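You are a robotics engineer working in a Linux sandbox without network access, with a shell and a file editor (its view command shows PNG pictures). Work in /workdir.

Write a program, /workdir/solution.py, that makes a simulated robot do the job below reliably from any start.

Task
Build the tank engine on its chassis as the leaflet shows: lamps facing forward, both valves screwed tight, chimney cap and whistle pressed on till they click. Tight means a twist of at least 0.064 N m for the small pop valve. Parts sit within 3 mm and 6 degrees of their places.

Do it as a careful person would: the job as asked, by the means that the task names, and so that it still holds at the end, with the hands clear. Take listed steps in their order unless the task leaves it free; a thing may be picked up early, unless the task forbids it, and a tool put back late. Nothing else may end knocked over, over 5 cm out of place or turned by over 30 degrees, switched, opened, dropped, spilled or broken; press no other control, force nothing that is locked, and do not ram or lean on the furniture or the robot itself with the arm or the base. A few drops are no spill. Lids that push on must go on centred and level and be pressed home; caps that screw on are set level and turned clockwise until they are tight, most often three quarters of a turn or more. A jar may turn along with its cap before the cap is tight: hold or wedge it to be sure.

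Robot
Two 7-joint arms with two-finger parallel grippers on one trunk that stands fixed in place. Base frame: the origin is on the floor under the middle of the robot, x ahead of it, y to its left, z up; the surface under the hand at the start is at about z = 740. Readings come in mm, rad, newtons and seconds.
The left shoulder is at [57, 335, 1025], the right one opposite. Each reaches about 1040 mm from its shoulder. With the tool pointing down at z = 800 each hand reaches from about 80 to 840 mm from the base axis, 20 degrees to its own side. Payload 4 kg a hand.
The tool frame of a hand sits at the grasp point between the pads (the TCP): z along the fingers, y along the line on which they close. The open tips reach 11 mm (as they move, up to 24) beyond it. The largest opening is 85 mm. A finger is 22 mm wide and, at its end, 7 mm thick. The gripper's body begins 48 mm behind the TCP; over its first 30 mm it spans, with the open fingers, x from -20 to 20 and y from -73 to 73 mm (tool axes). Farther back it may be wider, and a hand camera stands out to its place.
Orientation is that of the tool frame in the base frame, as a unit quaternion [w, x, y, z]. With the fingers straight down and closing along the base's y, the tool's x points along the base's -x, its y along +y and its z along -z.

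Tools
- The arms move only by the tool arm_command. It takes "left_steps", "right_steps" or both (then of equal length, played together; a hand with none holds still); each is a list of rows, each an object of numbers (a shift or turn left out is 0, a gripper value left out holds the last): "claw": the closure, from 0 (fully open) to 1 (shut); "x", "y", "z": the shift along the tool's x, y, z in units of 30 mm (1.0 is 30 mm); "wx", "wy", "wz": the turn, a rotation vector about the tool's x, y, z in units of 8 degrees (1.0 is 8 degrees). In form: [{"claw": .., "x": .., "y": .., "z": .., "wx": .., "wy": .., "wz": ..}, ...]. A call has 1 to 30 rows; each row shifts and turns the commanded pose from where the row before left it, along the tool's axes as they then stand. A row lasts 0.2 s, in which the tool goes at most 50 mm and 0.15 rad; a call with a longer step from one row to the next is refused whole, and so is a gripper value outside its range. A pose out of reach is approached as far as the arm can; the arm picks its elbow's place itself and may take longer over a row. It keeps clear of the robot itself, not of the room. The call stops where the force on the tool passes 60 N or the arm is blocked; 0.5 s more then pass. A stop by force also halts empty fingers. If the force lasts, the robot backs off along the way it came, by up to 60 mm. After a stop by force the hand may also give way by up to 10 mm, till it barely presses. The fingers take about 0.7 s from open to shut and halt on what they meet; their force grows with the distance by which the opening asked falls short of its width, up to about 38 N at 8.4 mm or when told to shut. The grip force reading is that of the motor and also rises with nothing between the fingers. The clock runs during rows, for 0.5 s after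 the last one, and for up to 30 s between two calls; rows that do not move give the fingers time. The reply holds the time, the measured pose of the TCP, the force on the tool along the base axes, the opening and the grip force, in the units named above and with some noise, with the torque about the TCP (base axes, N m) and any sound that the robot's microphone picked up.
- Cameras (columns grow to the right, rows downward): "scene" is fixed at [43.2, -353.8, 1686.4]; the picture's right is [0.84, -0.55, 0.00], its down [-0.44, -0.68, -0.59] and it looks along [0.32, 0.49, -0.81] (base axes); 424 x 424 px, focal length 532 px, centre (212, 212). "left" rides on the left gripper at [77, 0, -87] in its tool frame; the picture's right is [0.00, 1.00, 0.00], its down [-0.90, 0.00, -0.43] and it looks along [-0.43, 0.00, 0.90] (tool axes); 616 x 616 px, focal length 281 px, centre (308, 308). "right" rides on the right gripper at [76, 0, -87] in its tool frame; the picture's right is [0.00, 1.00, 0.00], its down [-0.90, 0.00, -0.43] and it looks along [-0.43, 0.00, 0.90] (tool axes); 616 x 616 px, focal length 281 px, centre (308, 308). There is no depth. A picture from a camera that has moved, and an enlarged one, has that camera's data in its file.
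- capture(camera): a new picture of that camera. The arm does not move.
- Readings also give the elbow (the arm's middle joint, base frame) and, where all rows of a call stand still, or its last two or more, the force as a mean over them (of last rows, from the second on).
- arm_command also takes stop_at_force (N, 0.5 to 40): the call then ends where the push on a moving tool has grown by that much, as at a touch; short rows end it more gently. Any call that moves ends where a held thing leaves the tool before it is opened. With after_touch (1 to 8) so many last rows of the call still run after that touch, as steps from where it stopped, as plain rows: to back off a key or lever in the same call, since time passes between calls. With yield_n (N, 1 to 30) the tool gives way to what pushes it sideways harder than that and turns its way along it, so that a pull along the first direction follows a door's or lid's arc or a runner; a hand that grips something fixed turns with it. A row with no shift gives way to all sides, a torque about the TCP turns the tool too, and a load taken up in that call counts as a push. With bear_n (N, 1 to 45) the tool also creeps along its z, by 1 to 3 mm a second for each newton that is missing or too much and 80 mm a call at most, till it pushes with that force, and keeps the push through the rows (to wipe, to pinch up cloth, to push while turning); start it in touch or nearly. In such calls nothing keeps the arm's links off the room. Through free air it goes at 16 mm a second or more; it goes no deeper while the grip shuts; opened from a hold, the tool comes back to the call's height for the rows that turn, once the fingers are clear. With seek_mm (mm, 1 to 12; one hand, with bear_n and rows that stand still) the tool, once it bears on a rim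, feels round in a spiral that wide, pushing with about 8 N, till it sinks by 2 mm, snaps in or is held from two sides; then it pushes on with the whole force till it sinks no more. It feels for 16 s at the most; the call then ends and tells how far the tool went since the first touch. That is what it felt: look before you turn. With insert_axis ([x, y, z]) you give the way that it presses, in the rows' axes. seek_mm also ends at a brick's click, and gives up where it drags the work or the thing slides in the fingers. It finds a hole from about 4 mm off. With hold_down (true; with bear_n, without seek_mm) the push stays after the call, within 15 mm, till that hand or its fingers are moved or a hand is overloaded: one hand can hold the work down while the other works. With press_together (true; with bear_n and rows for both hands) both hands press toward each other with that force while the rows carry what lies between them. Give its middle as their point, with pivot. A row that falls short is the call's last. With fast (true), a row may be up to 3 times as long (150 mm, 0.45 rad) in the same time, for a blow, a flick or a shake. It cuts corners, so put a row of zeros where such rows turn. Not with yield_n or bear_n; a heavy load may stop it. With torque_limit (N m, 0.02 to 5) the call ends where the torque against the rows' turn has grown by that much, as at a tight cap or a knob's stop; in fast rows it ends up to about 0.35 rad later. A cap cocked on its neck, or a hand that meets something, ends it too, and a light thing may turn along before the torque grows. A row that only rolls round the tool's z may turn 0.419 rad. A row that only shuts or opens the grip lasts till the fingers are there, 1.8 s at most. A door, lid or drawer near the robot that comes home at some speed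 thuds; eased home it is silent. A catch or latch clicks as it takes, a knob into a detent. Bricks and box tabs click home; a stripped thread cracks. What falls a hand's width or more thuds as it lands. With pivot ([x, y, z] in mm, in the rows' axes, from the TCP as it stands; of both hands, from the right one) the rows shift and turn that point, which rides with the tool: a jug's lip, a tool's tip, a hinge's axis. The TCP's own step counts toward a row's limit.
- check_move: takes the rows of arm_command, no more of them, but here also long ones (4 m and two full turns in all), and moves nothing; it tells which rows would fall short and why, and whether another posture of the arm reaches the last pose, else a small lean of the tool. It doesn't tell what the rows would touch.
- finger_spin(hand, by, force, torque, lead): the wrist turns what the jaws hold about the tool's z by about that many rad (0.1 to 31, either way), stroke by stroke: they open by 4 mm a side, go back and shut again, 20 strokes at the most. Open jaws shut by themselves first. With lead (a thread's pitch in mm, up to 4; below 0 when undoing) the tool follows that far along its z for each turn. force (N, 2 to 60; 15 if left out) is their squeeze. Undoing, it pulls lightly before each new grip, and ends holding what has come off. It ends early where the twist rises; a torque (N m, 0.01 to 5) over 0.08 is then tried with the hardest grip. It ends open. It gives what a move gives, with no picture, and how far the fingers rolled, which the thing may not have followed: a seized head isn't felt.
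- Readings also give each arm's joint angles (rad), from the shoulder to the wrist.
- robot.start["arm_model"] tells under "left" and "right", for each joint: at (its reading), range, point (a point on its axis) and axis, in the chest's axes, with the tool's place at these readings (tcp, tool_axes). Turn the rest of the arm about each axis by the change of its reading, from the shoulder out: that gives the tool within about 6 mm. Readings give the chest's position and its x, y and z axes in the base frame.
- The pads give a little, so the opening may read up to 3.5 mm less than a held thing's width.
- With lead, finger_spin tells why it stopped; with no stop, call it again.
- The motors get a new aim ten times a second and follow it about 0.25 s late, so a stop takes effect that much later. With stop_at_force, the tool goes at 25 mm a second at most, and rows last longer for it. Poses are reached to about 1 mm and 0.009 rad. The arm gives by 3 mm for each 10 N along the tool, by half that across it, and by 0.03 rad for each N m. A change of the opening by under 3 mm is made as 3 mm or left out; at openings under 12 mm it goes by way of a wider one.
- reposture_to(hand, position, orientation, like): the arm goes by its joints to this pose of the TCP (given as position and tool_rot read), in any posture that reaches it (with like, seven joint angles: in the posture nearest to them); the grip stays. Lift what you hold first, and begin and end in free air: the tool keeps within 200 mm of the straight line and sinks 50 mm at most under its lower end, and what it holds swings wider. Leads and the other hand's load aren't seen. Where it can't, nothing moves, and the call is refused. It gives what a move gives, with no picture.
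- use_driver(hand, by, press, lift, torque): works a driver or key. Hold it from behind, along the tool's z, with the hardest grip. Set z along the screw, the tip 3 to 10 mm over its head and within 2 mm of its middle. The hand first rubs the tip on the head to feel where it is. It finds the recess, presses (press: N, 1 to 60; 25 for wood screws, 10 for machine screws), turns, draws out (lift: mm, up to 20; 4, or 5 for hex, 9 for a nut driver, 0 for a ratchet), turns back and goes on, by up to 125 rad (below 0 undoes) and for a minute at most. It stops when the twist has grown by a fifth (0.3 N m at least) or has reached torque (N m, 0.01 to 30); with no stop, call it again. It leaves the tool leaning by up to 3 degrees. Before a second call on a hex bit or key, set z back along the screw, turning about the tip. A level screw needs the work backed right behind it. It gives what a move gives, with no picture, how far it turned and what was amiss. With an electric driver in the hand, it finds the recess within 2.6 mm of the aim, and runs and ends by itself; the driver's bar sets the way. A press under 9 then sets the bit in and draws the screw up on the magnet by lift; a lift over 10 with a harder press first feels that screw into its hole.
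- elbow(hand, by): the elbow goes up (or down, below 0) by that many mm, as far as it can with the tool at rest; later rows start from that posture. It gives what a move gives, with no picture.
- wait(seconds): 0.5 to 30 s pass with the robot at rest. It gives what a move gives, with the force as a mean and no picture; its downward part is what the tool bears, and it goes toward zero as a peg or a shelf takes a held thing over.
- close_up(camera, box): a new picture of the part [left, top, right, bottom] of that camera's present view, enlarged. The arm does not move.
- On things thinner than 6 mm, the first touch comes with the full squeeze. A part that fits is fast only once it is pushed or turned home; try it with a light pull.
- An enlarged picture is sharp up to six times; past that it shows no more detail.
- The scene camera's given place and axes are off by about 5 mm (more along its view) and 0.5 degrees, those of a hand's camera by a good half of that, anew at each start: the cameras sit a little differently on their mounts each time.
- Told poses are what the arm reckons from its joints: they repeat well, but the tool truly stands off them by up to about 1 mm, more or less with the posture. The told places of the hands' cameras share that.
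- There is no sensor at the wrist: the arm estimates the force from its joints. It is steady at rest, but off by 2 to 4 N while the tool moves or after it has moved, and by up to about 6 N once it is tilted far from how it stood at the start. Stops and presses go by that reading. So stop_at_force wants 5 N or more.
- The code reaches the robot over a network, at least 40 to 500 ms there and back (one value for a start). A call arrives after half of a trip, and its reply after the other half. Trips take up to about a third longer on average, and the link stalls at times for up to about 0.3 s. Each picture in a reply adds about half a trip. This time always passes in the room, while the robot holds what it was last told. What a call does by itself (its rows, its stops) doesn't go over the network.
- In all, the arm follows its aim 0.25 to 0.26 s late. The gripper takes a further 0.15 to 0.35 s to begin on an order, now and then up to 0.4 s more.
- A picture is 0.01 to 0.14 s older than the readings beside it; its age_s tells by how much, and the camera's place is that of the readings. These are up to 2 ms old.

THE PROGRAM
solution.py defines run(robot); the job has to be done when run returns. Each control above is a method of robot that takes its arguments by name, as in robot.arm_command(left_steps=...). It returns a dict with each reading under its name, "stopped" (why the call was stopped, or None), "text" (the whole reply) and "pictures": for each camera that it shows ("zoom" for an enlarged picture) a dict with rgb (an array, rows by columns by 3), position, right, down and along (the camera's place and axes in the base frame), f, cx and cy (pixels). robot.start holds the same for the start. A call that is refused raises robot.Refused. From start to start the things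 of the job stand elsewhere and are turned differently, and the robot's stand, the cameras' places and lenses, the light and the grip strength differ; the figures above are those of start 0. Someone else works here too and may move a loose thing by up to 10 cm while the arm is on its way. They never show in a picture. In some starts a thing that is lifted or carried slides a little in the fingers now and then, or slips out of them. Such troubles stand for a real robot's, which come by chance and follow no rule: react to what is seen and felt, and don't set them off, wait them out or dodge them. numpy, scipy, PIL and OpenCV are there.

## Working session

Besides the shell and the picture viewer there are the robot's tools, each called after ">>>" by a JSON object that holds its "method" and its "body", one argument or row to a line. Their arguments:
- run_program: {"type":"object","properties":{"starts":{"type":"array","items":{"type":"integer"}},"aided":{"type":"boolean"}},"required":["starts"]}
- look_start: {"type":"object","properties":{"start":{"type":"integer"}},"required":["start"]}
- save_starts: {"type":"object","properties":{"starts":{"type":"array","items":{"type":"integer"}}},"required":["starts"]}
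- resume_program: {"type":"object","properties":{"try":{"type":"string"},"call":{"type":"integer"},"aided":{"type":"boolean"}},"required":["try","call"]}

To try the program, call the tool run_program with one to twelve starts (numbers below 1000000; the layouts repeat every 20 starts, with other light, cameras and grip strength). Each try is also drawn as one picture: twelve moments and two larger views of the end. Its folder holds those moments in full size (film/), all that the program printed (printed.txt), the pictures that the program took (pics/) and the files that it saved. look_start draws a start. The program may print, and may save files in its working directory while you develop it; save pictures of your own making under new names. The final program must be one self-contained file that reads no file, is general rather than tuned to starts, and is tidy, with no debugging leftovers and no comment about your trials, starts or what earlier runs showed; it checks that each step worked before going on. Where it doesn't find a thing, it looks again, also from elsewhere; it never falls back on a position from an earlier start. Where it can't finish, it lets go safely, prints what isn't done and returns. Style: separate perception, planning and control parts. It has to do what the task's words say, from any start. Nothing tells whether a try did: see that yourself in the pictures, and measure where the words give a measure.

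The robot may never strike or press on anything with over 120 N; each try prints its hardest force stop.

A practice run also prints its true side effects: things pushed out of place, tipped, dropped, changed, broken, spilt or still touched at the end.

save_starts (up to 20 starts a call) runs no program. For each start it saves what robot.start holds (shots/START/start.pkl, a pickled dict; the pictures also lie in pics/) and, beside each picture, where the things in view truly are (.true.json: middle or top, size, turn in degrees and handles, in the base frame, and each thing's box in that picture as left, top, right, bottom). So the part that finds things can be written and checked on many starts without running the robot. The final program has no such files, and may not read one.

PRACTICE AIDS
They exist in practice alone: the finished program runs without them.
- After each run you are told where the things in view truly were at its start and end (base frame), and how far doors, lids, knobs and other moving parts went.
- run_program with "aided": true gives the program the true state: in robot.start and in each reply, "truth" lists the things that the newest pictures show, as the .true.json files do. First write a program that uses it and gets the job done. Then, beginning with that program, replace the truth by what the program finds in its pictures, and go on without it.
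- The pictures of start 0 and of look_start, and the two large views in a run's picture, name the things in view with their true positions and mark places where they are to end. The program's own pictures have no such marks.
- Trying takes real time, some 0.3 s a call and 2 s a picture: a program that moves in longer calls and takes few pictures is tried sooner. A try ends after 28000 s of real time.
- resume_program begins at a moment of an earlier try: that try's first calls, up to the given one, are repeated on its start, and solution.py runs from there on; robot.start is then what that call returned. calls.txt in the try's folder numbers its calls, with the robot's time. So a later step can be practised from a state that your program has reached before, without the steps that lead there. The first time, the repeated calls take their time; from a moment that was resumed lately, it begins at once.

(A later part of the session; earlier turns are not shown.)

```bash
cd /workdir && ls && wc -l src/*.py dev/*.py && cat src/a_geometry.py src/b_kit.py
```

```text
dev
pics
runs
shots
solution.py
src
start0
view
   195 src/a_geometry.py
   207 src/b_kit.py
   179 src/c1_edges.py
   338 src/c2_search.py
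   447 src/d_planning.py
   254 src/e_control.py
   294 src/f_job.py
     6 dev/build.py
    28 dev/col0.py
    22 dev/data.py
    11 dev/det0.py
    41 dev/det1.py
     6 dev/ed.py
    12 dev/exp1.py
     4 dev/exp2.py
    15 dev/grid.py
    29 dev/lib.py
    19 dev/m1.py
    54 dev/m2.py
    67 dev/meas.py
    41 dev/mini.py
    88 dev/models.py
    18 dev/mont.py
    16 dev/plan0.py
    12 dev/stub0.py
    18 dev/tr.py
    78 dev/trace.py
  2499 total
"""Builds the tank engine on its chassis, in the order of the leaflet.

Lengths are in mm and angles in degrees unless noted. A pose is a 4 x 4 matrix.
The file has five parts: geometry, the kit, perception, planning, and control with the job itself.
"""
import contextlib
import itertools
import math
from collections import Counter, namedtuple
from dataclasses import dataclass
from functools import cached_property, lru_cache

import cv2
import numpy as np
from scipy.spatial import ConvexHull
from scipy.spatial.transform import Rotation

# ======================================================================================
# Geometry
# ======================================================================================

X, Y, Z = np.eye(3)


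def unit(v):
    v = np.asarray(v, float)
    return v / np.maximum(np.linalg.norm(v, axis=-1, keepdims=True), 1e-12)


def pose(rotation=None, position=(0, 0, 0)):
    T = np.eye(4)
    if rotation is not None:
        T[:3, :3] = rotation
    T[:3, 3] = position
    return T


def shift(x=0.0, y=0.0, z=0.0):
    return pose(position=(x, y, z))


def turn(axis, degrees):
    return pose(Rotation.from_rotvec(unit(axis) * math.radians(degrees)).as_matrix())


def inverse(T):
    return pose(T[:3, :3].T, -T[:3, :3].T @ T[:3, 3])


def apply(T, points):
    return np.asarray(points, float) @ T[:3, :3].T + T[:3, 3]


def rotation_vector(R):
    return Rotation.from_matrix(R).as_rotvec()


def angle_between(a, b):
    return math.degrees(math.acos(float(np.clip(unit(a) @ unit(b), -1, 1))))


def yaw_of(T):
    return math.degrees(math.atan2(T[1, 0] - T[0, 1], T[0, 0] + T[1, 1]))


def swing(a, b):
    """The shortest turn that takes direction a to direction b."""
    axis = np.cross(unit(a), unit(b))
    if np.linalg.norm(axis) < 1e-9:
        axis = np.cross(a, X if abs(unit(a)[0]) < 0.9 else Y)
    return turn(axis, angle_between(a, b))


def nudged(T, step):
    """T shifted by step[:3] and turned about its own origin by step[3:] (rad), in the outer axes."""
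    return pose(Rotation.from_rotvec(step[3:]).as_matrix() @ T[:3, :3], T[:3, 3] + step[:3])


def difference(T, T0):
    """The step for which nudged(T0, step) is T."""
    return np.concatenate([T[:3, 3] - T0[:3, 3], rotation_vector(T[:3, :3] @ T0[:3, :3].T)])


Loft = namedtuple('Loft', 'rings colours')


def loft(rings, colour, closed=True):
    """A skin over rings of points, each anticlockwise about the way from the first to the last."""
    rings = [np.asarray(ring, float) for ring in rings]
    colours = list(colour) if isinstance(colour, (list, tuple)) else [colour] * (len(rings) - 1)
    if closed:
        rings = [rings[0] * 0 + rings[0].mean(0)] + rings + [rings[-1] * 0 + rings[-1].mean(0)]
        colours = colours[:1] + colours + colours[-1:]
    return Loft(np.array(rings), colours)


def moved(T, skin):
    return Loft(apply(T, skin.rings), skin.colours)


def lathe(profile, colour, sides=24):
    """A turned shape about z; the profile lists (radius, height) from the foot outward and up."""
    a = np.arange(sides) * 2 * np.pi / sides
    rings = [np.stack([r * np.cos(a), r * np.sin(a), 0 * a + z], 1) for r, z in profile]
    return loft(rings, colour, closed=False)


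def rod(radius, z0, z1, colour, sides=24):
    return lathe([(0, z0), (radius, z0), (radius, z1), (0, z1)], colour, sides)


def rectangle(half_x, half_y, z, radius=0.0):
    ring = []
    for quarter, (sx, sy) in enumerate([(1, 1), (-1, 1), (-1, -1), (1, -1)]):
        for a in np.radians(90 * quarter + np.array([0, 45, 90] if radius else [0])):
            ring.append([sx * (half_x - radius) + radius * np.cos(a), sy * (half_y - radius) + radius * np.sin(a), z])
    return np.array(ring)


def block(half_x, half_y, z0, z1, colour, x=0.0, y=0.0, radius=0.0):
    """A box; with a radius its upper and upright edges are rounded."""
    rings = [rectangle(half_x, half_y, z0, radius), rectangle(half_x, half_y, z1 - radius, radius)]
    if radius:
        for inset, drop in [(0.293 * radius, 0.293 * radius), (0.99 * radius, 0)]:
            rings.append(rectangle(half_x - inset, half_y - inset, z1 - drop, radius - inset))
    return moved(shift(x, y), loft(rings, colour))


class Mesh:
    """Faces and edges of a set of lofts."""

    def __init__(self, *skins):
        quads, colours, ends, sides, count = [], [], [], [], 0
        for rings, band_colours in skins:
            bands, n = len(rings) - 1, rings.shape[1]
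            following = np.roll(rings, -1, 1)
            quads.append(np.stack([rings[:-1], following[:-1], following[1:], rings[1:]], 2).reshape(-1, 4, 3))
            colours.append(np.repeat(band_colours, n))
            face = count + np.arange(bands * n).reshape(bands, n)
            ends.append(np.stack([rings[1:-1], following[1:-1]], 2).reshape(-1, 2, 3))
            sides.append(np.stack([face[:-1], face[1:]], 2).reshape(-1, 2))
            ends.append(np.stack([rings[:-1], rings[1:]], 2).reshape(-1, 2, 3))
            sides.append(np.stack([np.roll(face, 1, 1), face], 2).reshape(-1, 2))
            count += bands * n
        self.quads, self.colours = np.concatenate(quads), np.concatenate(colours)
        self.ends, self.sides = np.concatenate(ends), np.concatenate(sides)
        cross = np.cross(self.quads[:, 2] - self.quads[:, 0], self.quads[:, 3] - self.quads[:, 1])
        self.normals, self.areas = unit(cross), np.linalg.norm(cross, axis=1) / 2
        self.offsets = (self.normals * self.quads[:, 0]).sum(1)
        first, second = self.sides.T
        self.sharp = ((self.normals[first] * self.normals[second]).sum(1) < math.cos(math.radians(33))) \
            | (self.colours[first] != self.colours[second])
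        self.corners = np.unique(self.quads.reshape(-1, 3).round(3), axis=0)
        self.low, self.high = self.corners.min(0), self.corners.max(0)
        self.middle = (self.low + self.high) / 2
        self.radius = float(np.linalg.norm(self.corners - self.middle, axis=1).max())

    def facing(self, eye):
        return self.normals @ eye > self.offsets

    def cast(self, eye, rays):
        """For rays from the eye, in the mesh's frame: how many ray lengths to the first face, and which it is."""
        reach, face = np.full(len(rays), np.inf), np.full(len(rays), -1)
        to_middle = self.middle - eye
        near = np.flatnonzero(np.linalg.norm(np.cross(unit(rays), to_middle), axis=1) <= self.radius)
        front = np.flatnonzero(self.facing(eye))
        if len(near) and len(front):
            corners = self.quads[front] - eye
            walls = np.cross(corners, np.roll(corners, -1, 1)).astype(np.float32)
            directions = rays[near].astype(np.float32)
            inside = np.ones((len(near), len(front)), bool)
            for k in range(4):
                inside &= directions @ walls[:, k].T <= 0
            i, j = np.nonzero(inside)
            i, j = near[i], front[j]
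            t = (self.offsets[j] - self.normals[j] @ eye) / np.minimum((self.normals[j] * rays[i]).sum(1), -1e-12)
            order = np.argsort(-t)
            reach[i[order]], face[i[order]] = t[order], j[order]
        return reach, face

    @lru_cache(maxsize=None)
    def surface(self, spacing):
        """Points spread over the faces, about so far apart, with the face that each lies on."""
        points, faces = [], []
        for index, (a, b, c, d) in enumerate(self.quads):
            across = max(np.linalg.norm(b - a), np.linalg.norm(c - d))
            along = max(np.linalg.norm(d - a), np.linalg.norm(c - b))
            u, v = np.meshgrid(*[np.linspace(0.02, 0.98, int(length / spacing * 1.5) + 2) for length in (across, along)])
            u, v = u.reshape(-1, 1), v.reshape(-1, 1)
            points.append((a * (1 - u) + b * u) * (1 - v) + (d * (1 - u) + c * u) * v)
            faces.append(np.full(len(u), index))
        points, faces = np.concatenate(points), np.concatenate(faces)
        outermost = np.argsort(-np.linalg.norm(points - self.middle, axis=1))
        keep = outermost[np.unique(np.floor(points[outermost] / spacing), axis=0, return_index=True)[1]]
        return points[keep], faces[keep]


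# ======================================================================================
# The kit and the hand
# ======================================================================================

WOOD, TABLE, GREEN, BLACK, BRASS, COPPER, WHITE, RED, GREY, STEEL, BEECH, BROWN, PAPER, ROUGH = range(14)  # ROUGH: no clean edges
ALONG_X = turn(Y, 90)
BOARD_TOP, TABLE_TOP, FOOTPLATE = 749.0, 739.0, 73.0

# Two opposite faces that the fingers can hold: the axis between them, their distance, and the
# middle and half size of the patch that the pads may touch. The penalty ranks the choices.
Pinch = namedtuple('Pinch', 'axis width middle half penalty', defaults=[0.0])


@dataclass(frozen=True, eq=False)
class Kind:
    """A sort of part. Its frame has the origin in the middle of its foot and x toward the engine's front."""
    name: str
    mesh: Mesh
    pinches: tuple = ()
    folds: int = 1          # how often it repeats in a turn about z; 0 for a round part
    count: int = 1
    standing: bool = True   # whether it can stand upright on a flat surface


def chassis_mesh():
    def pad(x, y, half_x, half_y):
        rings = [rectangle(half_x - inset, half_y - inset, z) for inset, z in [(3.5, FOOTPLATE), (3.5, 76), (5.3, 80)]]
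        return moved(shift(x, y), loft(rings + [rectangle(0, 0, 80)], [BLACK, GREY, WHITE], closed=False))

    pads = [pad(-145, 0, 22, 54), pad(-93, 0, 28, 54), pad(-42, 0, 20, 26), pad(84, 0, 9, 16), pad(126, 0, 22, 22)]
    for side in (-1, 1):
        pads += [pad(0, 42 * side, 62, 13), pad(116, 44 * side, 12, 9), pad(162, 42 * side, 7, 7)]
    buffers = [block(8, 7, 53, 67, ROUGH, x, y) for x in (-178, 178) for y in (-34, 34)]
    return Mesh(block(170.7, 55.9, 70, FOOTPLATE, BLACK), block(170, 53, 9, 70, ROUGH), block(186.5, 62, 0, 9, BROWN),
                *buffers, *pads)


def boiler_mesh():
    profile, colours = [(0, -81.5)], []
    for band in (-80, -43, 1.4, 46.2, 80):
        profile += [(27.1, band - 1.6), (27.1, band + 1.6)]
        colours += [GREEN, BRASS]
    barrel = moved(shift(z=46) @ ALONG_X, lathe(profile + [(0, 81.5)], colours + [GREEN], 32))
    bush = lathe([(7.8, 70), (7.8, 82), (4.6, 82), (4.0, 81), (4.0, 74), (0, 74)], [COPPER] * 3 + [ROUGH] * 2)
    core = lathe([(17, 66), (17, 74), (9.9, 74), (9.9, 88), (7.8, 92), (0, 92)], [GREEN] * 2 + [COPPER] * 3)
    return Mesh(barrel, block(20, 26, 0, 42, GREEN, x=-61.5), block(9, 16, 0, 26, BLACK, x=64.5),
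                moved(shift(-62.5), bush), moved(shift(-22.5), bush), moved(shift(26), core))


def smokebox_mesh():
    drum = lathe([(0, -24), (29, -24), (29, 23), (25.5, 23), (24.5, 24), (0, 28)], [BLACK] * 3 + [STEEL] * 2, 32)
    dart = lathe([(1.8, 26), (1.8, 33), (0, 33)], STEEL, 12)
    peg = lathe([(13, 70), (13, 76), (6, 76), (6, 83.6), (4.6, 86), (0, 86)], [BLACK] * 2 + [STEEL] * 3)
    return Mesh(block(22, 22, 0, 30, BLACK), *[moved(shift(z=46) @ ALONG_X, skin) for skin in (drum, dart)], peg)


def walls(half_x, half_y, height, floor):
    """A box with an open top, and without a floor if that is at zero."""
    profile = [(0, 0), (0, height), (3, height), (3, floor)] + [(0, 0)] * (floor == 0)
    return loft([rectangle(half_x - inset, half_y - inset, z) for inset, z in profile], GREEN, closed=floor > 0)


def cab_mesh():
    ring = lathe([(11, 28), (11, 28.6), (8.5, 28.6), (8.5, 28)], BRASS)
    return Mesh(walls(28, 54, 88, 0), *[moved(turn(Z, a) @ shift(0, y, 70) @ ALONG_X, ring) for a in (0, 180) for y in (-36, 36)])


def roof_mesh():
    arc = [(y, 18.9 - 9.2 * (y / 57) ** 2) for y in np.linspace(-57, 57, 9)]
    shell = loft([[(30, y, 8), (-30, y, 8), (-30, y, z), (30, y, z)] for y, z in arc], GREY)
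    spigot = lathe([(6.6, 18), (6.6, 19.9), (2.45, 19.9), (2.45, 26.9), (1.85, 27.7), (0, 27.7)], BRASS)
    return Mesh(shell, block(24.5, 50.5, 0, 8, ROUGH), block(12, 11, 17, 29, GREY, x=-10), moved(shift(20), spigot))


def lamp_mesh():
    knob = lathe([(2.7, 18.7), (2.7, 21), (4.5, 21.5), (2.5, 22.7), (0, 23.1)], BLACK, 12)
    lens = lathe([(5.5, 7), (5.5, 9), (4.3, 9), (2.6, 9.9), (0, 10.3)], [BRASS] * 2 + [RED] * 2)
    return Mesh(block(7.1, 7.1, 0.8, 18.7, WHITE, radius=1), knob, moved(shift(z=11.2) @ ALONG_X, lens))


def turned_pinch(radius, z0, z1, penalty=0.0):
    return Pinch(1, 2 * radius, (0, 0, (z0 + z1) / 2), (0, 0, (z1 - z0) / 2), penalty)


def box_pinches(half_x, half_y, z0, z1, x=0.0, penalties=(0, 0, 12)):
    half = np.array([half_x, half_y, (z1 - z0) / 2])
    return tuple(Pinch(axis, 2 * half[axis], (x, 0, (z0 + z1) / 2), tuple(half), penalties[axis])
                 for axis in range(3) if half[axis] < 38 and penalties[axis] is not None)


def end_pinch(length, radius):
    return Pinch(2, length, (0, 0, length / 2), (radius, radius, 0), 14)


BOARD = Kind('board', Mesh(block(165, 400, 0, 9.98, WOOD), block(10, 55, 9.98, BOARD_TOP - TABLE_TOP, PAPER, x=-151)))
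CARD = Kind('leaflet', Mesh(moved(turn(Y, 30) @ shift(1), block(1, 211, 0, 301, PAPER))))
CHASSIS = Kind('chassis', chassis_mesh())
RACK = Kind('rack', Mesh(block(42.6, 13.1, 0, 10, BEECH), *[moved(shift(x), lathe([(4.7, 10.02), (0, 10.02)], BROWN))
                                                           for x in (-22.5, 22.5)]), folds=2)
TANK = Kind('side tank', Mesh(block(62, 12.8, 0, 40, GREEN, radius=1.2),
                              moved(shift(44), lathe([(6, 40), (6, 44.5), (4.8, 47), (0, 47)], BRASS))),
            box_pinches(62, 13, 0, 40, penalties=(None, 0, 12)), count=2)
BOILER = Kind('boiler', boiler_mesh(), (Pinch(1, 54, (-5, 0, 46), (22, 0, 0)), Pinch(0, 20, (26, 0, 82), (0, 0, 6), 25)))
SMOKEBOX = Kind('smokebox', smokebox_mesh(), (Pinch(1, 58, (0, 0, 46), (22, 0, 0)), Pinch(0, 50, (1, 0, 46), (0, 15, 15), 12)))
VALVE = Kind('valve', Mesh(lathe([(0, 0), (3, 0), (3.7, 0.7), (3.7, 8)], BRASS), rod(8.15, 8, 20.05, BRASS, 6),
                           lathe([(5.45, 20.05), (4.45, 23.15), (5.45, 29.05), (1.1, 29.05), (1.1, 33.05), (0, 33.05)], BRASS)),
             (turned_pinch(8.1, 8, 20), end_pinch(33, 1)), folds=0, count=2, standing=False)
LID = Kind('filler lid', Mesh(lathe([(0, 0), (8.95, 0), (8.95, 10), (7, 11.2), (3.5, 11.8), (0, 12)], BRASS)),
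           (turned_pinch(9, 0, 10), end_pinch(12, 6)), folds=0, count=2)
DOME = Kind('dome cover', Mesh(lathe([(0, 0), (17.05, 0), (17.05, 0.8), (14.45, 5.5), (14.45, 19.8), (13.7, 23.6), (11.7, 27),
                                      (8.5, 29.8), (4.5, 31.5), (0, 32.1)], BRASS)),
            (turned_pinch(14.5, 5, 20),), folds=0)
CHIMNEY = Kind('chimney', Mesh(lathe([(0, 0), (13.05, 0), (13.05, 0.4), (10.05, 5.3), (10.05, 29.9), (7, 29.9), (7, 34.8), (6, 36),
                                      (4.95, 36), (4.95, 24), (0, 24)], [BLACK] * 8 + [ROUGH] * 2)),
               (turned_pinch(10, 5, 30), end_pinch(36, 5)), folds=0)
CAP = Kind('chimney cap', Mesh(lathe([(7.2, 0), (10.15, 0), (10.15, 5.8), (12.55, 8.5), (10.05, 10.45), (10.05, 12.25), (7.2, 12.25),
                                      (7.2, 0)], COPPER)),
           (turned_pinch(12.5, 5, 11), end_pinch(12, 9)), folds=0)
BUNKER = Kind('bunker', Mesh(walls(22, 54, 50, 43)), box_pinches(22, 54, 0, 50), folds=2)
COAL = Kind('coal', Mesh(block(18.4, 50.4, 0, 6, BLACK), block(10, 35, 6, 19, ROUGH)),
            box_pinches(10, 35, 6, 19, penalties=(0, 10, None)) + box_pinches(18.4, 50.4, 0, 6, penalties=(10, None, None)), folds=2)
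CAB = Kind('cab', cab_mesh(), box_pinches(28, 54, 0, 88), folds=2)
ROOF = Kind('roof', roof_mesh(), box_pinches(12, 11, 19, 29, -10, (4, 0, None)) + box_pinches(30, 40, 8, 15, 0, (6, None, None)))
WHISTLE = Kind('whistle', Mesh(lathe([(0, 7), (2.75, 7), (2.75, 0), (6.45, 0), (6.45, 7.05), (3.5, 7.05), (3.5, 10), (6.1, 10),
                                      (6.1, 21.05), (3.55, 23.65), (1.5, 23.65), (1.5, 26.05), (0, 26.05)], [ROUGH] * 2 + [BRASS] * 10)),
               (turned_pinch(6.3, 1, 21), end_pinch(26, 1.5)), folds=0)
LAMP = Kind('lamp', lamp_mesh(), box_pinches(7, 7, 0, 19, penalties=(None, 0, None)) + (Pinch(0, 16, (1, 0, 11), (0, 5, 5), 8),), count=2)
SANDBOX = Kind('sandbox', Mesh(block(12.1, 9.1, 0.6, 18.7, GREEN, radius=1.2),
                               lathe([(5, 18.7), (5, 21.5), (4.5, 22), (0, 22)], BRASS)),
               box_pinches(12, 9, 0, 19, penalties=(0, 0, None)), folds=2, count=2)
LOOSE_KINDS = (BOILER, CAB, BUNKER, TANK, SMOKEBOX, ROOF, COAL, RACK, CHIMNEY, DOME, SANDBOX, CAP, LAMP, VALVE, WHISTLE, LID)

# A place on the engine: what goes there, on which earlier place, where on it, over what depth
# the two engage, how the part is made fast, and how far short of home the fingers may have to let it go.
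Seat = namedtuple('Seat', 'name kind on at depth joint drop', defaults=['loose', 0.0])
LEAFLET = (
    Seat('left side tank', TANK, 'chassis', (0, 42, FOOTPLATE), 7),
    Seat('right side tank', TANK, 'chassis', (0, -42, FOOTPLATE), 7),
    Seat('boiler', BOILER, 'chassis', (19.5, 0, FOOTPLATE), 7, drop=5.0),
    Seat('smokebox', SMOKEBOX, 'chassis', (126, 0, FOOTPLATE), 7),
    Seat('rear valve', VALVE, 'boiler', (-62.5, 0, 74), 8, 'screw'),
    Seat('front valve', VALVE, 'boiler', (-22.5, 0, 74), 8, 'screw'),
    Seat('left filler lid', LID, 'left side tank', (44, 0, 40), 7),
    Seat('right filler lid', LID, 'right side tank', (44, 0, 40), 7),
    Seat('dome cover', DOME, 'boiler', (26, 0, 74), 18),
    Seat('chimney', CHIMNEY, 'smokebox', (0, 0, 76), 10),
    Seat('chimney cap', CAP, 'chimney', (0, 0, 30), 6, 'click'),
    Seat('bunker', BUNKER, 'chassis', (-145, 0, FOOTPLATE), 7),
    Seat('coal', COAL, 'bunker', (0, 0, 43), 7),
    Seat('cab', CAB, 'chassis', (-93, 0, FOOTPLATE), 7),
    Seat('roof', ROOF, 'cab', (0, 0, 80), 8),
    Seat('whistle', WHISTLE, 'roof', (20, 0, 19.9), 8, 'click'),
    Seat('left lamp', LAMP, 'chassis', (162, 42, FOOTPLATE), 7),
    Seat('right lamp', LAMP, 'chassis', (162, -42, FOOTPLATE), 7),
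    Seat('left sandbox', SANDBOX, 'chassis', (116, 44, FOOTPLATE), 7),
    Seat('right sandbox', SANDBOX, 'chassis', (116, -44, FOOTPLATE), 7),
)

FULL_GAP = 85.0
DOWN = pose(np.diag([-1.0, 1.0, -1.0]))


def finger_tip(gap):
    """How far the fingers reach beyond the TCP at this opening."""
    return math.sqrt(57.5 ** 2 - (gap / 2 - 5.7) ** 2) - 33


@lru_cache(maxsize=None)
def hand_pieces(inner, outer):
    """The hand as six-sided convex pieces in the tool frame, its fingers swept from one opening to the other."""
    def piece(*sections):
        return loft([[(x1, y1, z), (x0, y1, z), (x0, y0, z), (x1, y0, z)] for z, x0, x1, y0, y1 in sections], BLACK)

    a, b, tip, high = inner / 2, outer / 2, max(finger_tip(inner), finger_tip(outer)), finger_tip(outer)
    finger = [piece((high - 38, -11, 11, a, b + 7.5), (tip, -11, 11, a, b + 7.5)),
              piece((high - 45, -13.5, 13.5, a + 1, b + 31), (high - 3, -7.5, 7.5, a + 6, b + 13.5)),
              piece((-80, -19.5, 19.5, 6, 72), (tip - 39, -19.5, 19.5, a + 0.5, b + 30))]
    body = [piece((-80, -38, 38, -42, 42), (-50, -21, 21, -17, 17)), piece((-360, -47, 47, -47, 47), (-80, -38, 38, -44, 44)),
            piece((-112, -62, -30, -22, 22), (-68, -62, -30, -22, 22)), piece((-180, 30, 88, -47, 47), (-143, 30, 88, -47, 47))]
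    camera = piece((-125, 40, 103, -17, 17), (-78, 60, 96, -17, 17))
    return finger + [moved(turn(Z, 180), skin) for skin in finger] + body + [camera]


@lru_cache(maxsize=None)
def finger_mesh(gap):
    """The part of the hand that its own camera sees."""
    return Mesh(*hand_pieces(gap, gap)[:8])


@dataclass(eq=False)
class Thing:
    kind: Kind
    pose: np.ndarray
    seat: Seat = None       # where on the engine it has been put
    fast: bool = False      # whether it has been seen or felt to be home there
    lost: bool = False      # whether it has failed to show at this pose
    stopovers: int = 0      # how often it has been set down on its way

    @property
    def middle(self):
        return apply(self.pose, self.kind.mesh.middle)

    @property
    def body(self):
        return self.kind.mesh, self.pose
```

```bash
cd /workdir && cat src/d_planning.py
```

```text
# ======================================================================================
# Planning
# ======================================================================================

SHOULDERS = {'left': np.array([57.0, 335.0, 1025.0]), 'right': np.array([57.0, -335.0, 1025.0])}
UPPER_ARM, FOREARM, WRIST_TO_TCP = 421.0, 314.0, 309.4
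CAMERA_SPOT = np.array([77.0, 0.0, -87.0])
PLAY = 4.0          # room at each side of a part between the fingers when they are set to take or leave it
STOPOVER_COST = 25.0
HOVER = 30.0        # a held part is measured this far above the first touch with its place


def arm_shape(side, tools):
    """For an array of tool poses: the reach to the wrist, the bend of the wrist and the roll of the last joint."""
    outward = 1 if side == 'left' else -1
    line = tools[..., :3, 3] - WRIST_TO_TCP * tools[..., :3, 2] - SHOULDERS[side]
    reach, way = np.linalg.norm(line, axis=-1), unit(line)
    along = np.minimum((reach ** 2 + UPPER_ARM ** 2 - FOREARM ** 2) / (2 * reach), UPPER_ARM - 1)
    swivel = np.radians(np.clip(14 - 0.5 * outward * np.degrees(np.arctan2(way[..., 1], way[..., 0])), 0, 45))[..., None]
    across = unit(np.cross(Z, way))
    lift = np.cos(swivel) * np.cross(way, across) + np.sin(swivel) * outward * across
    forearm = unit(line - along[..., None] * way - np.sqrt(UPPER_ARM ** 2 - along ** 2)[..., None] * lift)
    x, y, z = np.moveaxis(np.einsum('...i,...ij->...j', forearm, tools[..., :3, :3]), -1, 0)
    return reach, np.degrees(np.arccos(np.clip(z, -1, 1))), np.degrees(np.arctan2(-y, x))


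def strain(side, tools):
    """A cost for how awkward tool poses are for an arm; infinite where it surely cannot take them."""
    reach, bend, roll = arm_shape(side, tools)
    lean = np.degrees(np.arccos(np.clip(-tools[..., 2, 2], -1, 1)))
    cost = 0.15 * lean + 0.25 * np.maximum(lean - 45, 0) + 0.02 * abs(roll) + 0.5 * np.maximum(abs(roll) - 140, 0) \
        + 0.4 * np.maximum(reach - 670, 0) + 0.2 * np.maximum(330 - reach, 0) \
        + 1.0 * np.maximum(bend - 100, 0) + 1.0 * np.maximum(35 - bend, 0)
    return np.where((reach > 722) | (reach < 270) | (bend > 115) | (bend < 15) | (lean > 92) | (abs(roll) > 168), np.inf, cost)


def tool_pose(position, yaw, lean=0.0):
    """The tool pointing down, turned by yaw, and leaning about its y so that the camera comes over the TCP."""
    return shift(*position) @ turn(Z, yaw) @ DOWN @ turn(Y, -lean)


def viewpoint(spot, heading, slant, distance):
    """The tool pose at which the camera is so far from a spot and looks at it along the tool, slanting toward the heading."""
    return tool_pose(spot, heading, slant) @ shift(*(-CAMERA_SPOT - Z * distance))


def blend(start, end, fractions, long_way=False):
    """Poses between two: the tool's z swings straight, while it turns about the vertical the short or the long way."""
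    tilts = [rotation_vector(swing(-Z, T[:3, 2])[:3, :3]) for T in (start, end)]
    yaws = [yaw_of(swing(T[:3, 2], -Z) @ T @ DOWN) for T in (start, end)]
    change = (yaws[1] - yaws[0] + 180) % 360 - 180
    change -= 360 * np.sign(change) * long_way
    t = np.asarray(fractions, float)[:, None]
    turns = Rotation.from_rotvec(tilts[0] * (1 - t) + tilts[1] * t) * Rotation.from_rotvec(np.radians(yaws[0] + change * t) * Z)
    return np.array([pose(R @ DOWN[:3, :3], p) for R, p in zip(turns.as_matrix(), start[:3, 3] * (1 - t) + end[:3, 3] * t)])


@lru_cache(maxsize=None)
def hand_planes(inner, outer):
    """The planes of one finger's pieces and of the hand's body, as an array of pieces by six sides by (normal, offset)."""
    pieces, planes = hand_pieces(inner, outer), []
    for skin in pieces[:3] + pieces[6:]:
        mesh = Mesh(skin)
        planes.append(np.column_stack([mesh.normals, mesh.offsets])[[0, 4, 5, 6, 7, 8]])
    return np.array(planes, np.float32)


@lru_cache(maxsize=None)
def hand_mesh(inner, outer):
    return Mesh(*hand_pieces(inner, outer))


@lru_cache(maxsize=None)
def hand_corners(width):
    """The corners of the hand as it opens from a part of this width, each with a one appended."""
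    corners = hand_mesh(width, opening(width)).corners
    corners = corners[ConvexHull(corners).vertices]
    return np.column_stack([corners, np.ones(len(corners))])


def clearance(points, tool, inner, outer):
    """The room between the hand and the nearest of the points, up to 6 mm; below zero if one lies inside."""
    local = (points - tool[:3, 3].astype(np.float32)) @ tool[:3, :3].astype(np.float32)
    local[:, 1] = abs(local[:, 1])
    local = local[(local[:, 2] < 31) & (local[:, 1] < 80) & ((abs(local[:, 0]) < 26) | (local[:, 2] < -44))]
    if not len(local):
        return 6.0
    planes = hand_planes(inner, outer)
    gaps = planes[..., :3].reshape(-1, 3) @ local.T - planes[..., 3].reshape(-1, 1)
    return min(6.0, float(gaps.reshape(len(planes), 6, -1).max(1).min()))


def cloud(bodies, centre, overhangs=True):
    """Points on the bodies round a centre, closer together near it. What lies under an overhang counts as taken."""
    points = [np.zeros((0, 3))]
    for mesh, T in bodies:
        for spacing, low, high in [(2.0, 0, 55), (5.0, 55, 330)]:
            if np.linalg.norm(apply(T, mesh.middle) - centre) < mesh.radius + high and (mesh.radius < 230 or low):
                spots, faces = mesh.surface(spacing)
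                spots = apply(T, spots[mesh.normals[faces] @ T[2, :3] > -0.9])
                distance = np.linalg.norm(spots - centre, axis=1)
                points.append(spots[(distance < high) & ((distance >= low) | (mesh.radius >= 230))])
    points = np.concatenate(points)
    if overhangs and len(points):
        cells = np.floor(points[:, :2] / 3).astype(int) @ [1, 4096]
        order = np.argsort(-points[:, 2])
        tops = points[order[np.unique(cells[order], return_index=True)[1]]]
        points = np.concatenate([points] + [tops - Z * drop for drop in (15, 30, 45, 62, 80)])
    return points[points[:, 2] > centre[2] - 70].astype(np.float32)


class Scene:
    """What stands where."""

    def __init__(self):
        self.board = self.chassis = None
        self.things = []
        self.refused = []       # (side, tool pose) that turned out to be out of reach

    def bodies(self, *without):
        return [thing.body for thing in self.things if thing not in without]

    def known(self, *without):
        return [thing for thing in [self.board] + self.things if thing and not thing.lost and thing not in without]

    def loose(self, kind):
        return [thing for thing in self.known() if thing.kind is kind and thing.seat is None]

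    def missing(self):
        kinds = [thing.kind for thing in self.known()]
        return [kind for kind in LOOSE_KINDS for _ in range(kind.count - kinds.count(kind))]

    def note(self, found):
        """Takes in a thing that has been found. It stands for the nearest lost one of its kind, if there is any."""
        lost = [thing for thing in self.things if thing.kind is found.kind and thing.lost]
        if not lost:
            return self.things.append(found)
        thing = min(lost, key=lambda thing: np.linalg.norm(thing.middle - found.middle))
        thing.lost = False
        if not thing.seat or not is_at(thing.kind, found.pose, thing.pose):
            self.shift(thing, found.pose)
            thing.seat, thing.fast = None, False

    def shift(self, thing, T):
        """Gives a thing a new pose; what is seated on it goes along."""
        change, thing.pose = T @ inverse(thing.pose), T
        for other in self.things:
            if other.seat and self.holder(other.seat.on) is thing:
                self.shift(other, change @ other.pose)

    def holder(self, name):
        """The thing that has been put on the seat of this name."""
        return self.chassis if name == 'chassis' else next((t for t in self.things if t.seat and t.seat.name == name), None)

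    def place_of(self, seat):
        return self.holder(seat.on).pose @ shift(*seat.at)

    def inset(self, points):
        """How far points lie inside the board's outline."""
        if self.board is None:
            return np.full(points.shape[:-1], np.inf)
        local = (points[..., :2] - self.board.pose[:2, 3]) @ self.board.pose[:2, :2]
        return (BOARD.mesh.high[:2] - abs(local)).min(-1)

    def ground(self, points):
        return np.where(self.inset(points) > 0, BOARD_TOP, TABLE_TOP)

    def rim(self):
        """Points along the board's upper edge."""
        corners = apply(self.board.pose, rectangle(*BOARD.mesh.high))
        return np.concatenate([np.linspace(a, b, 400) for a, b in zip(corners, np.roll(corners, 1, 0))])

    def heights(self, *without, margin=0):
        return HeightMap(self, self.bodies(*without), margin)


class HeightMap:
    """The height of whatever stands at or near each spot. Well off the board there are other people's things."""
    CELL, CORNER, SHAPE = 4.0, np.array([-200.0, -900.0]), (330, 480)

    def __init__(self, scene, bodies, margin):
        spots = self.spots()
        if scene.board is None:
            self.cells = np.full(self.SHAPE, TABLE_TOP + 200, np.float32)
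        else:
            beyond = abs(spots[..., 1] - scene.board.pose[1, 3]) - BOARD.mesh.high[1]
            self.cells = (scene.ground(spots) + np.where(beyond > 75, 80, 0)).astype(np.float32)
        for mesh, T in bodies:
            points = apply(T, mesh.surface(4.0)[0])
            np.maximum.at(self.cells, self.index(points), points[:, 2])
        size = 2 * round(margin / self.CELL) + 3
        self.cells = cv2.dilate(self.cells, cv2.getStructuringElement(cv2.MORPH_ELLIPSE, (size, size)))

    def spots(self):
        return self.CORNER + self.CELL * (np.moveaxis(np.indices(self.SHAPE), 0, -1) + 0.5)

    def index(self, points):
        cells = np.clip((points[..., :2] - self.CORNER) / self.CELL, 0, np.array(self.SHAPE) - 1).astype(int)
        return cells[..., 0], cells[..., 1]

    def at(self, points):
        return self.cells[self.index(points)]

    def lift_for(self, points, tools, room):
        """How far each tool pose must rise for the points, given in the tool frame, to pass with so much room."""
        placed = np.einsum('nij,mj->nmi', tools[:, :3, :3], points) + tools[:, None, :3, 3]
        return np.maximum((self.at(placed) + room - placed[..., 2]).max(1), 0)


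def hand_points(gap):
    return hand_mesh(round(gap), round(gap)).surface(14.0)[0]


def route(side, start, end, roll, heights, points):
    """Ways for the tool from start to end, as lists of legs: straight up, across over everything, straight down.

    The way on which the last joint, now at `roll`, keeps further from its stops comes first.
    """
    ways = []
    for long_way in (False, True):
        fractions = np.linspace(0, 1, 41)
        path = blend(start, end, fractions, long_way)
        lifts = heights.lift_for(points, path, 16)
        level = path[:, 2, 3] + lifts
        top = level.argmax()
        level = np.concatenate([np.maximum.accumulate(level[:top]), np.maximum.accumulate(level[top:][::-1])[::-1]])
        sloped = np.maximum(level[None] - 0.7 * np.linalg.norm(path[:, None, :2, 3] - path[None, :, :2, 3], axis=2), 0)
        path[:, 2, 3] = sloped.max(1)
        rolls = np.unwrap(arm_shape(side, path)[2], period=360)
        rolls += 360 * round((roll - rolls[0]) / 360)
        ways.append((abs(rolls[-1]), [[path[0]], list(path[1:]), [end]]))
    return [legs for _, legs in sorted(ways, key=lambda way: way[0])]


Grips = namedtuple('Grips', 'poses widths costs')


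@lru_cache(maxsize=None)
def grips(kind):
    """The ways to hold a part, as tool poses in its frame, with a cost for how poorly each holds."""
    found, heft = [], max(0.3, kind.mesh.radius / 120)
    for pinch in kind.pinches:
        axis, half = np.eye(3)[pinch.axis], np.array(pinch.half, float) * (1 - np.eye(3)[pinch.axis])
        ticks = [np.linspace(-h, h, int(min(h * 1.4, 40)) * 2 + 1) for h in half]
        patch = np.stack(np.meshgrid(*ticks), -1).reshape(-1, 3) + pinch.middle
        size = min(2 * np.linalg.norm(half), 16)
        signs = (1, -1) if kind.folds == 1 or pinch.axis == 2 else (1,)
        leans = [0] if kind.folds == 0 and pinch.axis == 2 else range(0, 360, 15)
        for sign, lean in itertools.product(signs, leans):
            z = apply(turn(axis, lean), X if pinch.axis == 2 else -Z)
            axes = np.column_stack([np.cross(sign * axis, z), sign * axis, z])
            flat = (patch - pinch.middle) @ axes
            span = flat[:, 0].max() + 8
            for aside in np.linspace(-span, span, 2 * min(int(span / 2.5), 9) + 1):
                column = np.flatnonzero(abs(flat[:, 0] - aside) <= 10.5)
                for bite in (3, 4.5, 6, 7, 8, 10, 12.5, 15, 18, 22, 27) if len(column) else ():
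                    tip = flat[column, 2].min() + bite
                    held = column[flat[column, 2] <= tip]
                    inset = np.minimum(tip - flat[held, 2], 11 - abs(flat[held, 0] - aside)).max()
                    extent = np.linalg.norm(np.ptp(flat[held], axis=0))
                    lever = (patch[held].mean(0) - kind.mesh.middle) * [1, 1, 0.15]
                    cost = pinch.penalty + 0.9 * max(size - extent, 0) + 3 * max(7 - inset, 0) + heft * np.linalg.norm(lever) \
                        + 0.1 * abs(bite - 15) + 0.2 * max(abs(aside) - span + 16, 0) * (abs(aside) > 1)
                    origin = pinch.middle + axes @ [aside, 0, tip - finger_tip(pinch.width)]
                    if inset >= 2.5:
                        found.append((pose(axes, origin), round(pinch.width, 1), cost))
    return Grips(*map(np.array, zip(*found)))


def spins(kind, step=15):
    """The turns about its z after which a part is as it was."""
    return np.array([turn(Z, angle) for angle in range(0, 360, 360 // kind.folds if kind.folds else step)])


def nearest_match(kind, T, place):
    """The pose that is as good as the place for this kind of part and needs the least turn from T."""
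    if kind.folds == 0:
        return pose(swing(T[:3, 2], place[:3, 2])[:3, :3] @ T[:3, :3], place[:3, 3])
    return max(place @ spins(kind), key=lambda match: np.trace(match[:3, :3].T @ T[:3, :3]))


def is_at(kind, T, place, shift_limit=2.2, turn_limit=4.5):
    error = difference(T, nearest_match(kind, T, place))
    return np.linalg.norm(error[:3]) < shift_limit and math.degrees(np.linalg.norm(error[3:])) < turn_limit


def opening(width, play=PLAY):
    return min(round(width + 2 * play, 1), FULL_GAP)


Hold = namedtuple('Hold', 'cost tool play')


class Site:
    """A pose at which a thing is to be taken or left, with what is in the hand's way there."""

    def __init__(self, scene, thing, T, ignored=()):
        self.scene, self.thing, self.kind, self.ignored = scene, thing, thing.kind, ignored
        self.pose, self.poses = T, T @ spins(thing.kind)
        self.centre = apply(T, self.kind.mesh.middle)
        self.floors = {}

    @cached_property
    def others(self):
        rim = self.scene.rim()
        return np.concatenate([cloud(self.scene.bodies(self.thing, *self.ignored), self.centre),
                               rim[np.linalg.norm(rim - self.centre, axis=1) < 200].astype(np.float32)])

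    @cached_property
    def own(self):
        return [cloud([(self.kind.mesh, self.pose)], self.centre, overhangs) for overhangs in (False, True)]

    def floor_costs(self, side):
        """For each grip and each turn of the part, the share of the cost that is quick to reckon."""
        if side not in self.floors:
            options = grips(self.kind)
            upward = np.einsum('sj,gjk->gsk', self.poses[:, 2], options.poses)
            lowest = np.zeros(upward.shape[:2])
            for width in np.unique(options.widths):
                rows = options.widths == width
                lowest[rows] = (upward[rows] @ hand_corners(width).T).min(-1)
            ground = TABLE_TOP if self.scene.inset(self.centre) < 50 else BOARD_TOP
            rows, columns = np.nonzero((upward[..., 2] < 0.035) & (lowest > ground + 0.9))
            tools = self.poses[columns] @ options.poses[rows]
            costs = strain(side, tools)
            for other_side, tool in self.scene.refused:
                if other_side == side and np.linalg.norm(tool[:3, 3] - self.centre) < self.kind.mesh.radius + 30:
                    costs[np.einsum('nij,ij->n', tools[:, :3, :3], tool[:3, :3]) > 2.8] = np.inf
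            self.floors[side] = np.full(lowest.shape, np.inf)
            self.floors[side][rows, columns] = costs
        return self.floors[side]

    def blind(self, tool):
        """Whether something stands between the camera, raised for a look, and the part's foot."""
        eye, foot = apply(tool, CAMERA_SPOT) + Z * (HOVER + 8), self.centre - Z * 0.2 * self.kind.mesh.high[2]
        way, offsets = unit(eye - foot), self.others[::3] - foot
        along = offsets @ way
        beside = np.linalg.norm(offsets - along[:, None] * way, axis=1)
        return bool(((beside < 5) & (along > self.kind.mesh.radius * 0.7) & (along < np.linalg.norm(eye - foot))
                     & (np.linalg.norm(offsets[:, :2], axis=1) > 14)).any())

    def headroom(self, tool, width):
        """The room between the hand and the board or the table."""
        corners = hand_corners(width) @ tool[:3].T
        return (corners[:, 2] - self.scene.ground(corners)).min()

    def best_hold(self, grip, width, floor, limit=np.inf):
        """The cheapest turn of the part for this grip, or None."""
        best = None
        for index in np.argsort(floor):
            if floor[index] >= limit:
                break
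            tool = self.poses[index] @ grip
            headroom = self.headroom(tool, width)
            for play, extra in [(PLAY, 0), (2.5, 4)] if headroom > 0.9 else ():
                room = clearance(self.others, tool, width, opening(width, play))
                cost = floor[index] + extra + 3.5 * max(4.5 - room, 0) ** 1.5 + 3 * max(2.5 - headroom, 0)
                if room > 0.7 and cost < limit and clearance(self.own[1], tool, *[opening(width, play)] * 2) > 0.7:
                    cost += 12 * self.blind(tool)
                    if cost < limit:
                        best, limit = Hold(cost, tool, play), cost
                if room > 3 or room < -2:
                    break
        return best

    def fits(self, grip, width):
        """Whether the shut fingers meet the part with their pads alone."""
        return clearance(self.own[0], self.pose @ grip, width + 1.5, width + 1.5) > -0.1


Move = namedtuple('Move', 'cost thing side width take leave target')


def lower_bounds(source, target, side):
    return grips(source.kind).costs + source.floor_costs(side).min(1) + target.floor_costs(side).min(1)


def best_move(source, target, limit=150.0, budget=1200):
    """The cheapest way for one of the arms to take a part at one site and leave it at another, or None."""
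    options, best = grips(source.kind), None
    queue = [(bound, side, i) for side in SHOULDERS for i, bound in enumerate(lower_bounds(source, target, side)) if bound < limit]
    queue.sort()
    thinned = queue[:budget // 2] + queue[budget // 2::max(1, 2 * len(queue) // budget)]
    for bound, side, i in thinned:
        if bound >= limit - 1:
            break
        grip, width = options.poses[i], options.widths[i]
        here, there = source.floor_costs(side)[i], target.floor_costs(side)[i]
        take = source.best_hold(grip, width, here, limit - options.costs[i] - there.min())
        leave = take and source.fits(grip, width) and target.best_hold(grip, width, there, limit - options.costs[i] - take.cost)
        if leave:
            limit = options.costs[i] + take.cost + leave.cost
            best = Move(limit, source.thing, side, width, take, leave, target)
    return best


def free_spots(scene, thing, count=3):
    """Roomy spots on the board, well apart, that are not far from the thing or from the engine."""
    heights = scene.heights(thing)
    spots = heights.spots()
    room = cv2.distanceTransform((heights.cells < BOARD_TOP + 1).astype(np.uint8), cv2.DIST_L2, 5) * heights.CELL
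    radius = np.linalg.norm(thing.kind.mesh.high[:2] - thing.kind.mesh.middle[:2])
    worth = np.minimum(room - radius, 60) - 0.03 * (np.linalg.norm(spots - thing.middle[:2], axis=-1)
                                                    + np.linalg.norm(spots - scene.chassis.middle[:2], axis=-1))
    worth[(room < radius + 8) | (scene.inset(spots) < radius + 25)] = -np.inf
    result = []
    while len(result) < count and np.isfinite(worth.max()):
        result.append(spots[np.unravel_index(worth.argmax(), worth.shape)])
        worth[np.linalg.norm(spots - result[-1], axis=-1) < 90] = -np.inf
    return result


def stopovers(scene, thing):
    """Sites at which a thing could be set down on its way: upright, or lying as it does or on another side."""
    kind = thing.kind
    upright = kind.standing and thing.pose[2, 2] > 0.8
    for spot in free_spots(scene, thing):
        for R in [np.eye(3)] if upright else rests(kind):
            if R[2, 2] > -0.5:
                T = pose(R, -R @ kind.mesh.middle)
                T[2, 3] -= T[2, 3] if R[2, 2] > 0.5 else apply(T, kind.mesh.corners)[:, 2].min()
                span = 360 if R[2, 2] < 0.5 else 360 // kind.folds if kind.folds else 1
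                for yaw in range(0, span, 45):
                    yield Site(scene, thing, shift(*spot, BOARD_TOP) @ turn(Z, yaw) @ T)


def next_move(scene, seat):
    """What to do next toward filling a seat: a move there, or to a stopover, or of a neighbour that is in the way."""
    best, limit = None, 150.0
    pairs = [(Site(scene, thing, thing.pose), Site(scene, thing, shift(z=seat.drop) @ scene.place_of(seat)))
             for thing in scene.loose(seat.kind)]
    for source, target in pairs:
        move = best_move(source, target, limit)
        if move:
            best, limit = move, move.cost
    for source, target in pairs if limit > STOPOVER_COST + 20 else ():
        bounds = [(sum(min(lower_bounds(a, b, side).min() for side in SHOULDERS) for a, b in [(source, site), (site, target)]), site)
                  for site in stopovers(scene, source.thing)]
        for bound, site in sorted(bounds, key=lambda pair: pair[0])[:8]:
            toll = STOPOVER_COST * (1 + source.thing.stopovers)
            second = bound + toll < limit and best_move(site, target, limit - toll, 400)
            first = second and best_move(source, site, limit - toll - second.cost, 800)
            if first:
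                best, limit = first, first.cost + second.cost + toll
    return best
```

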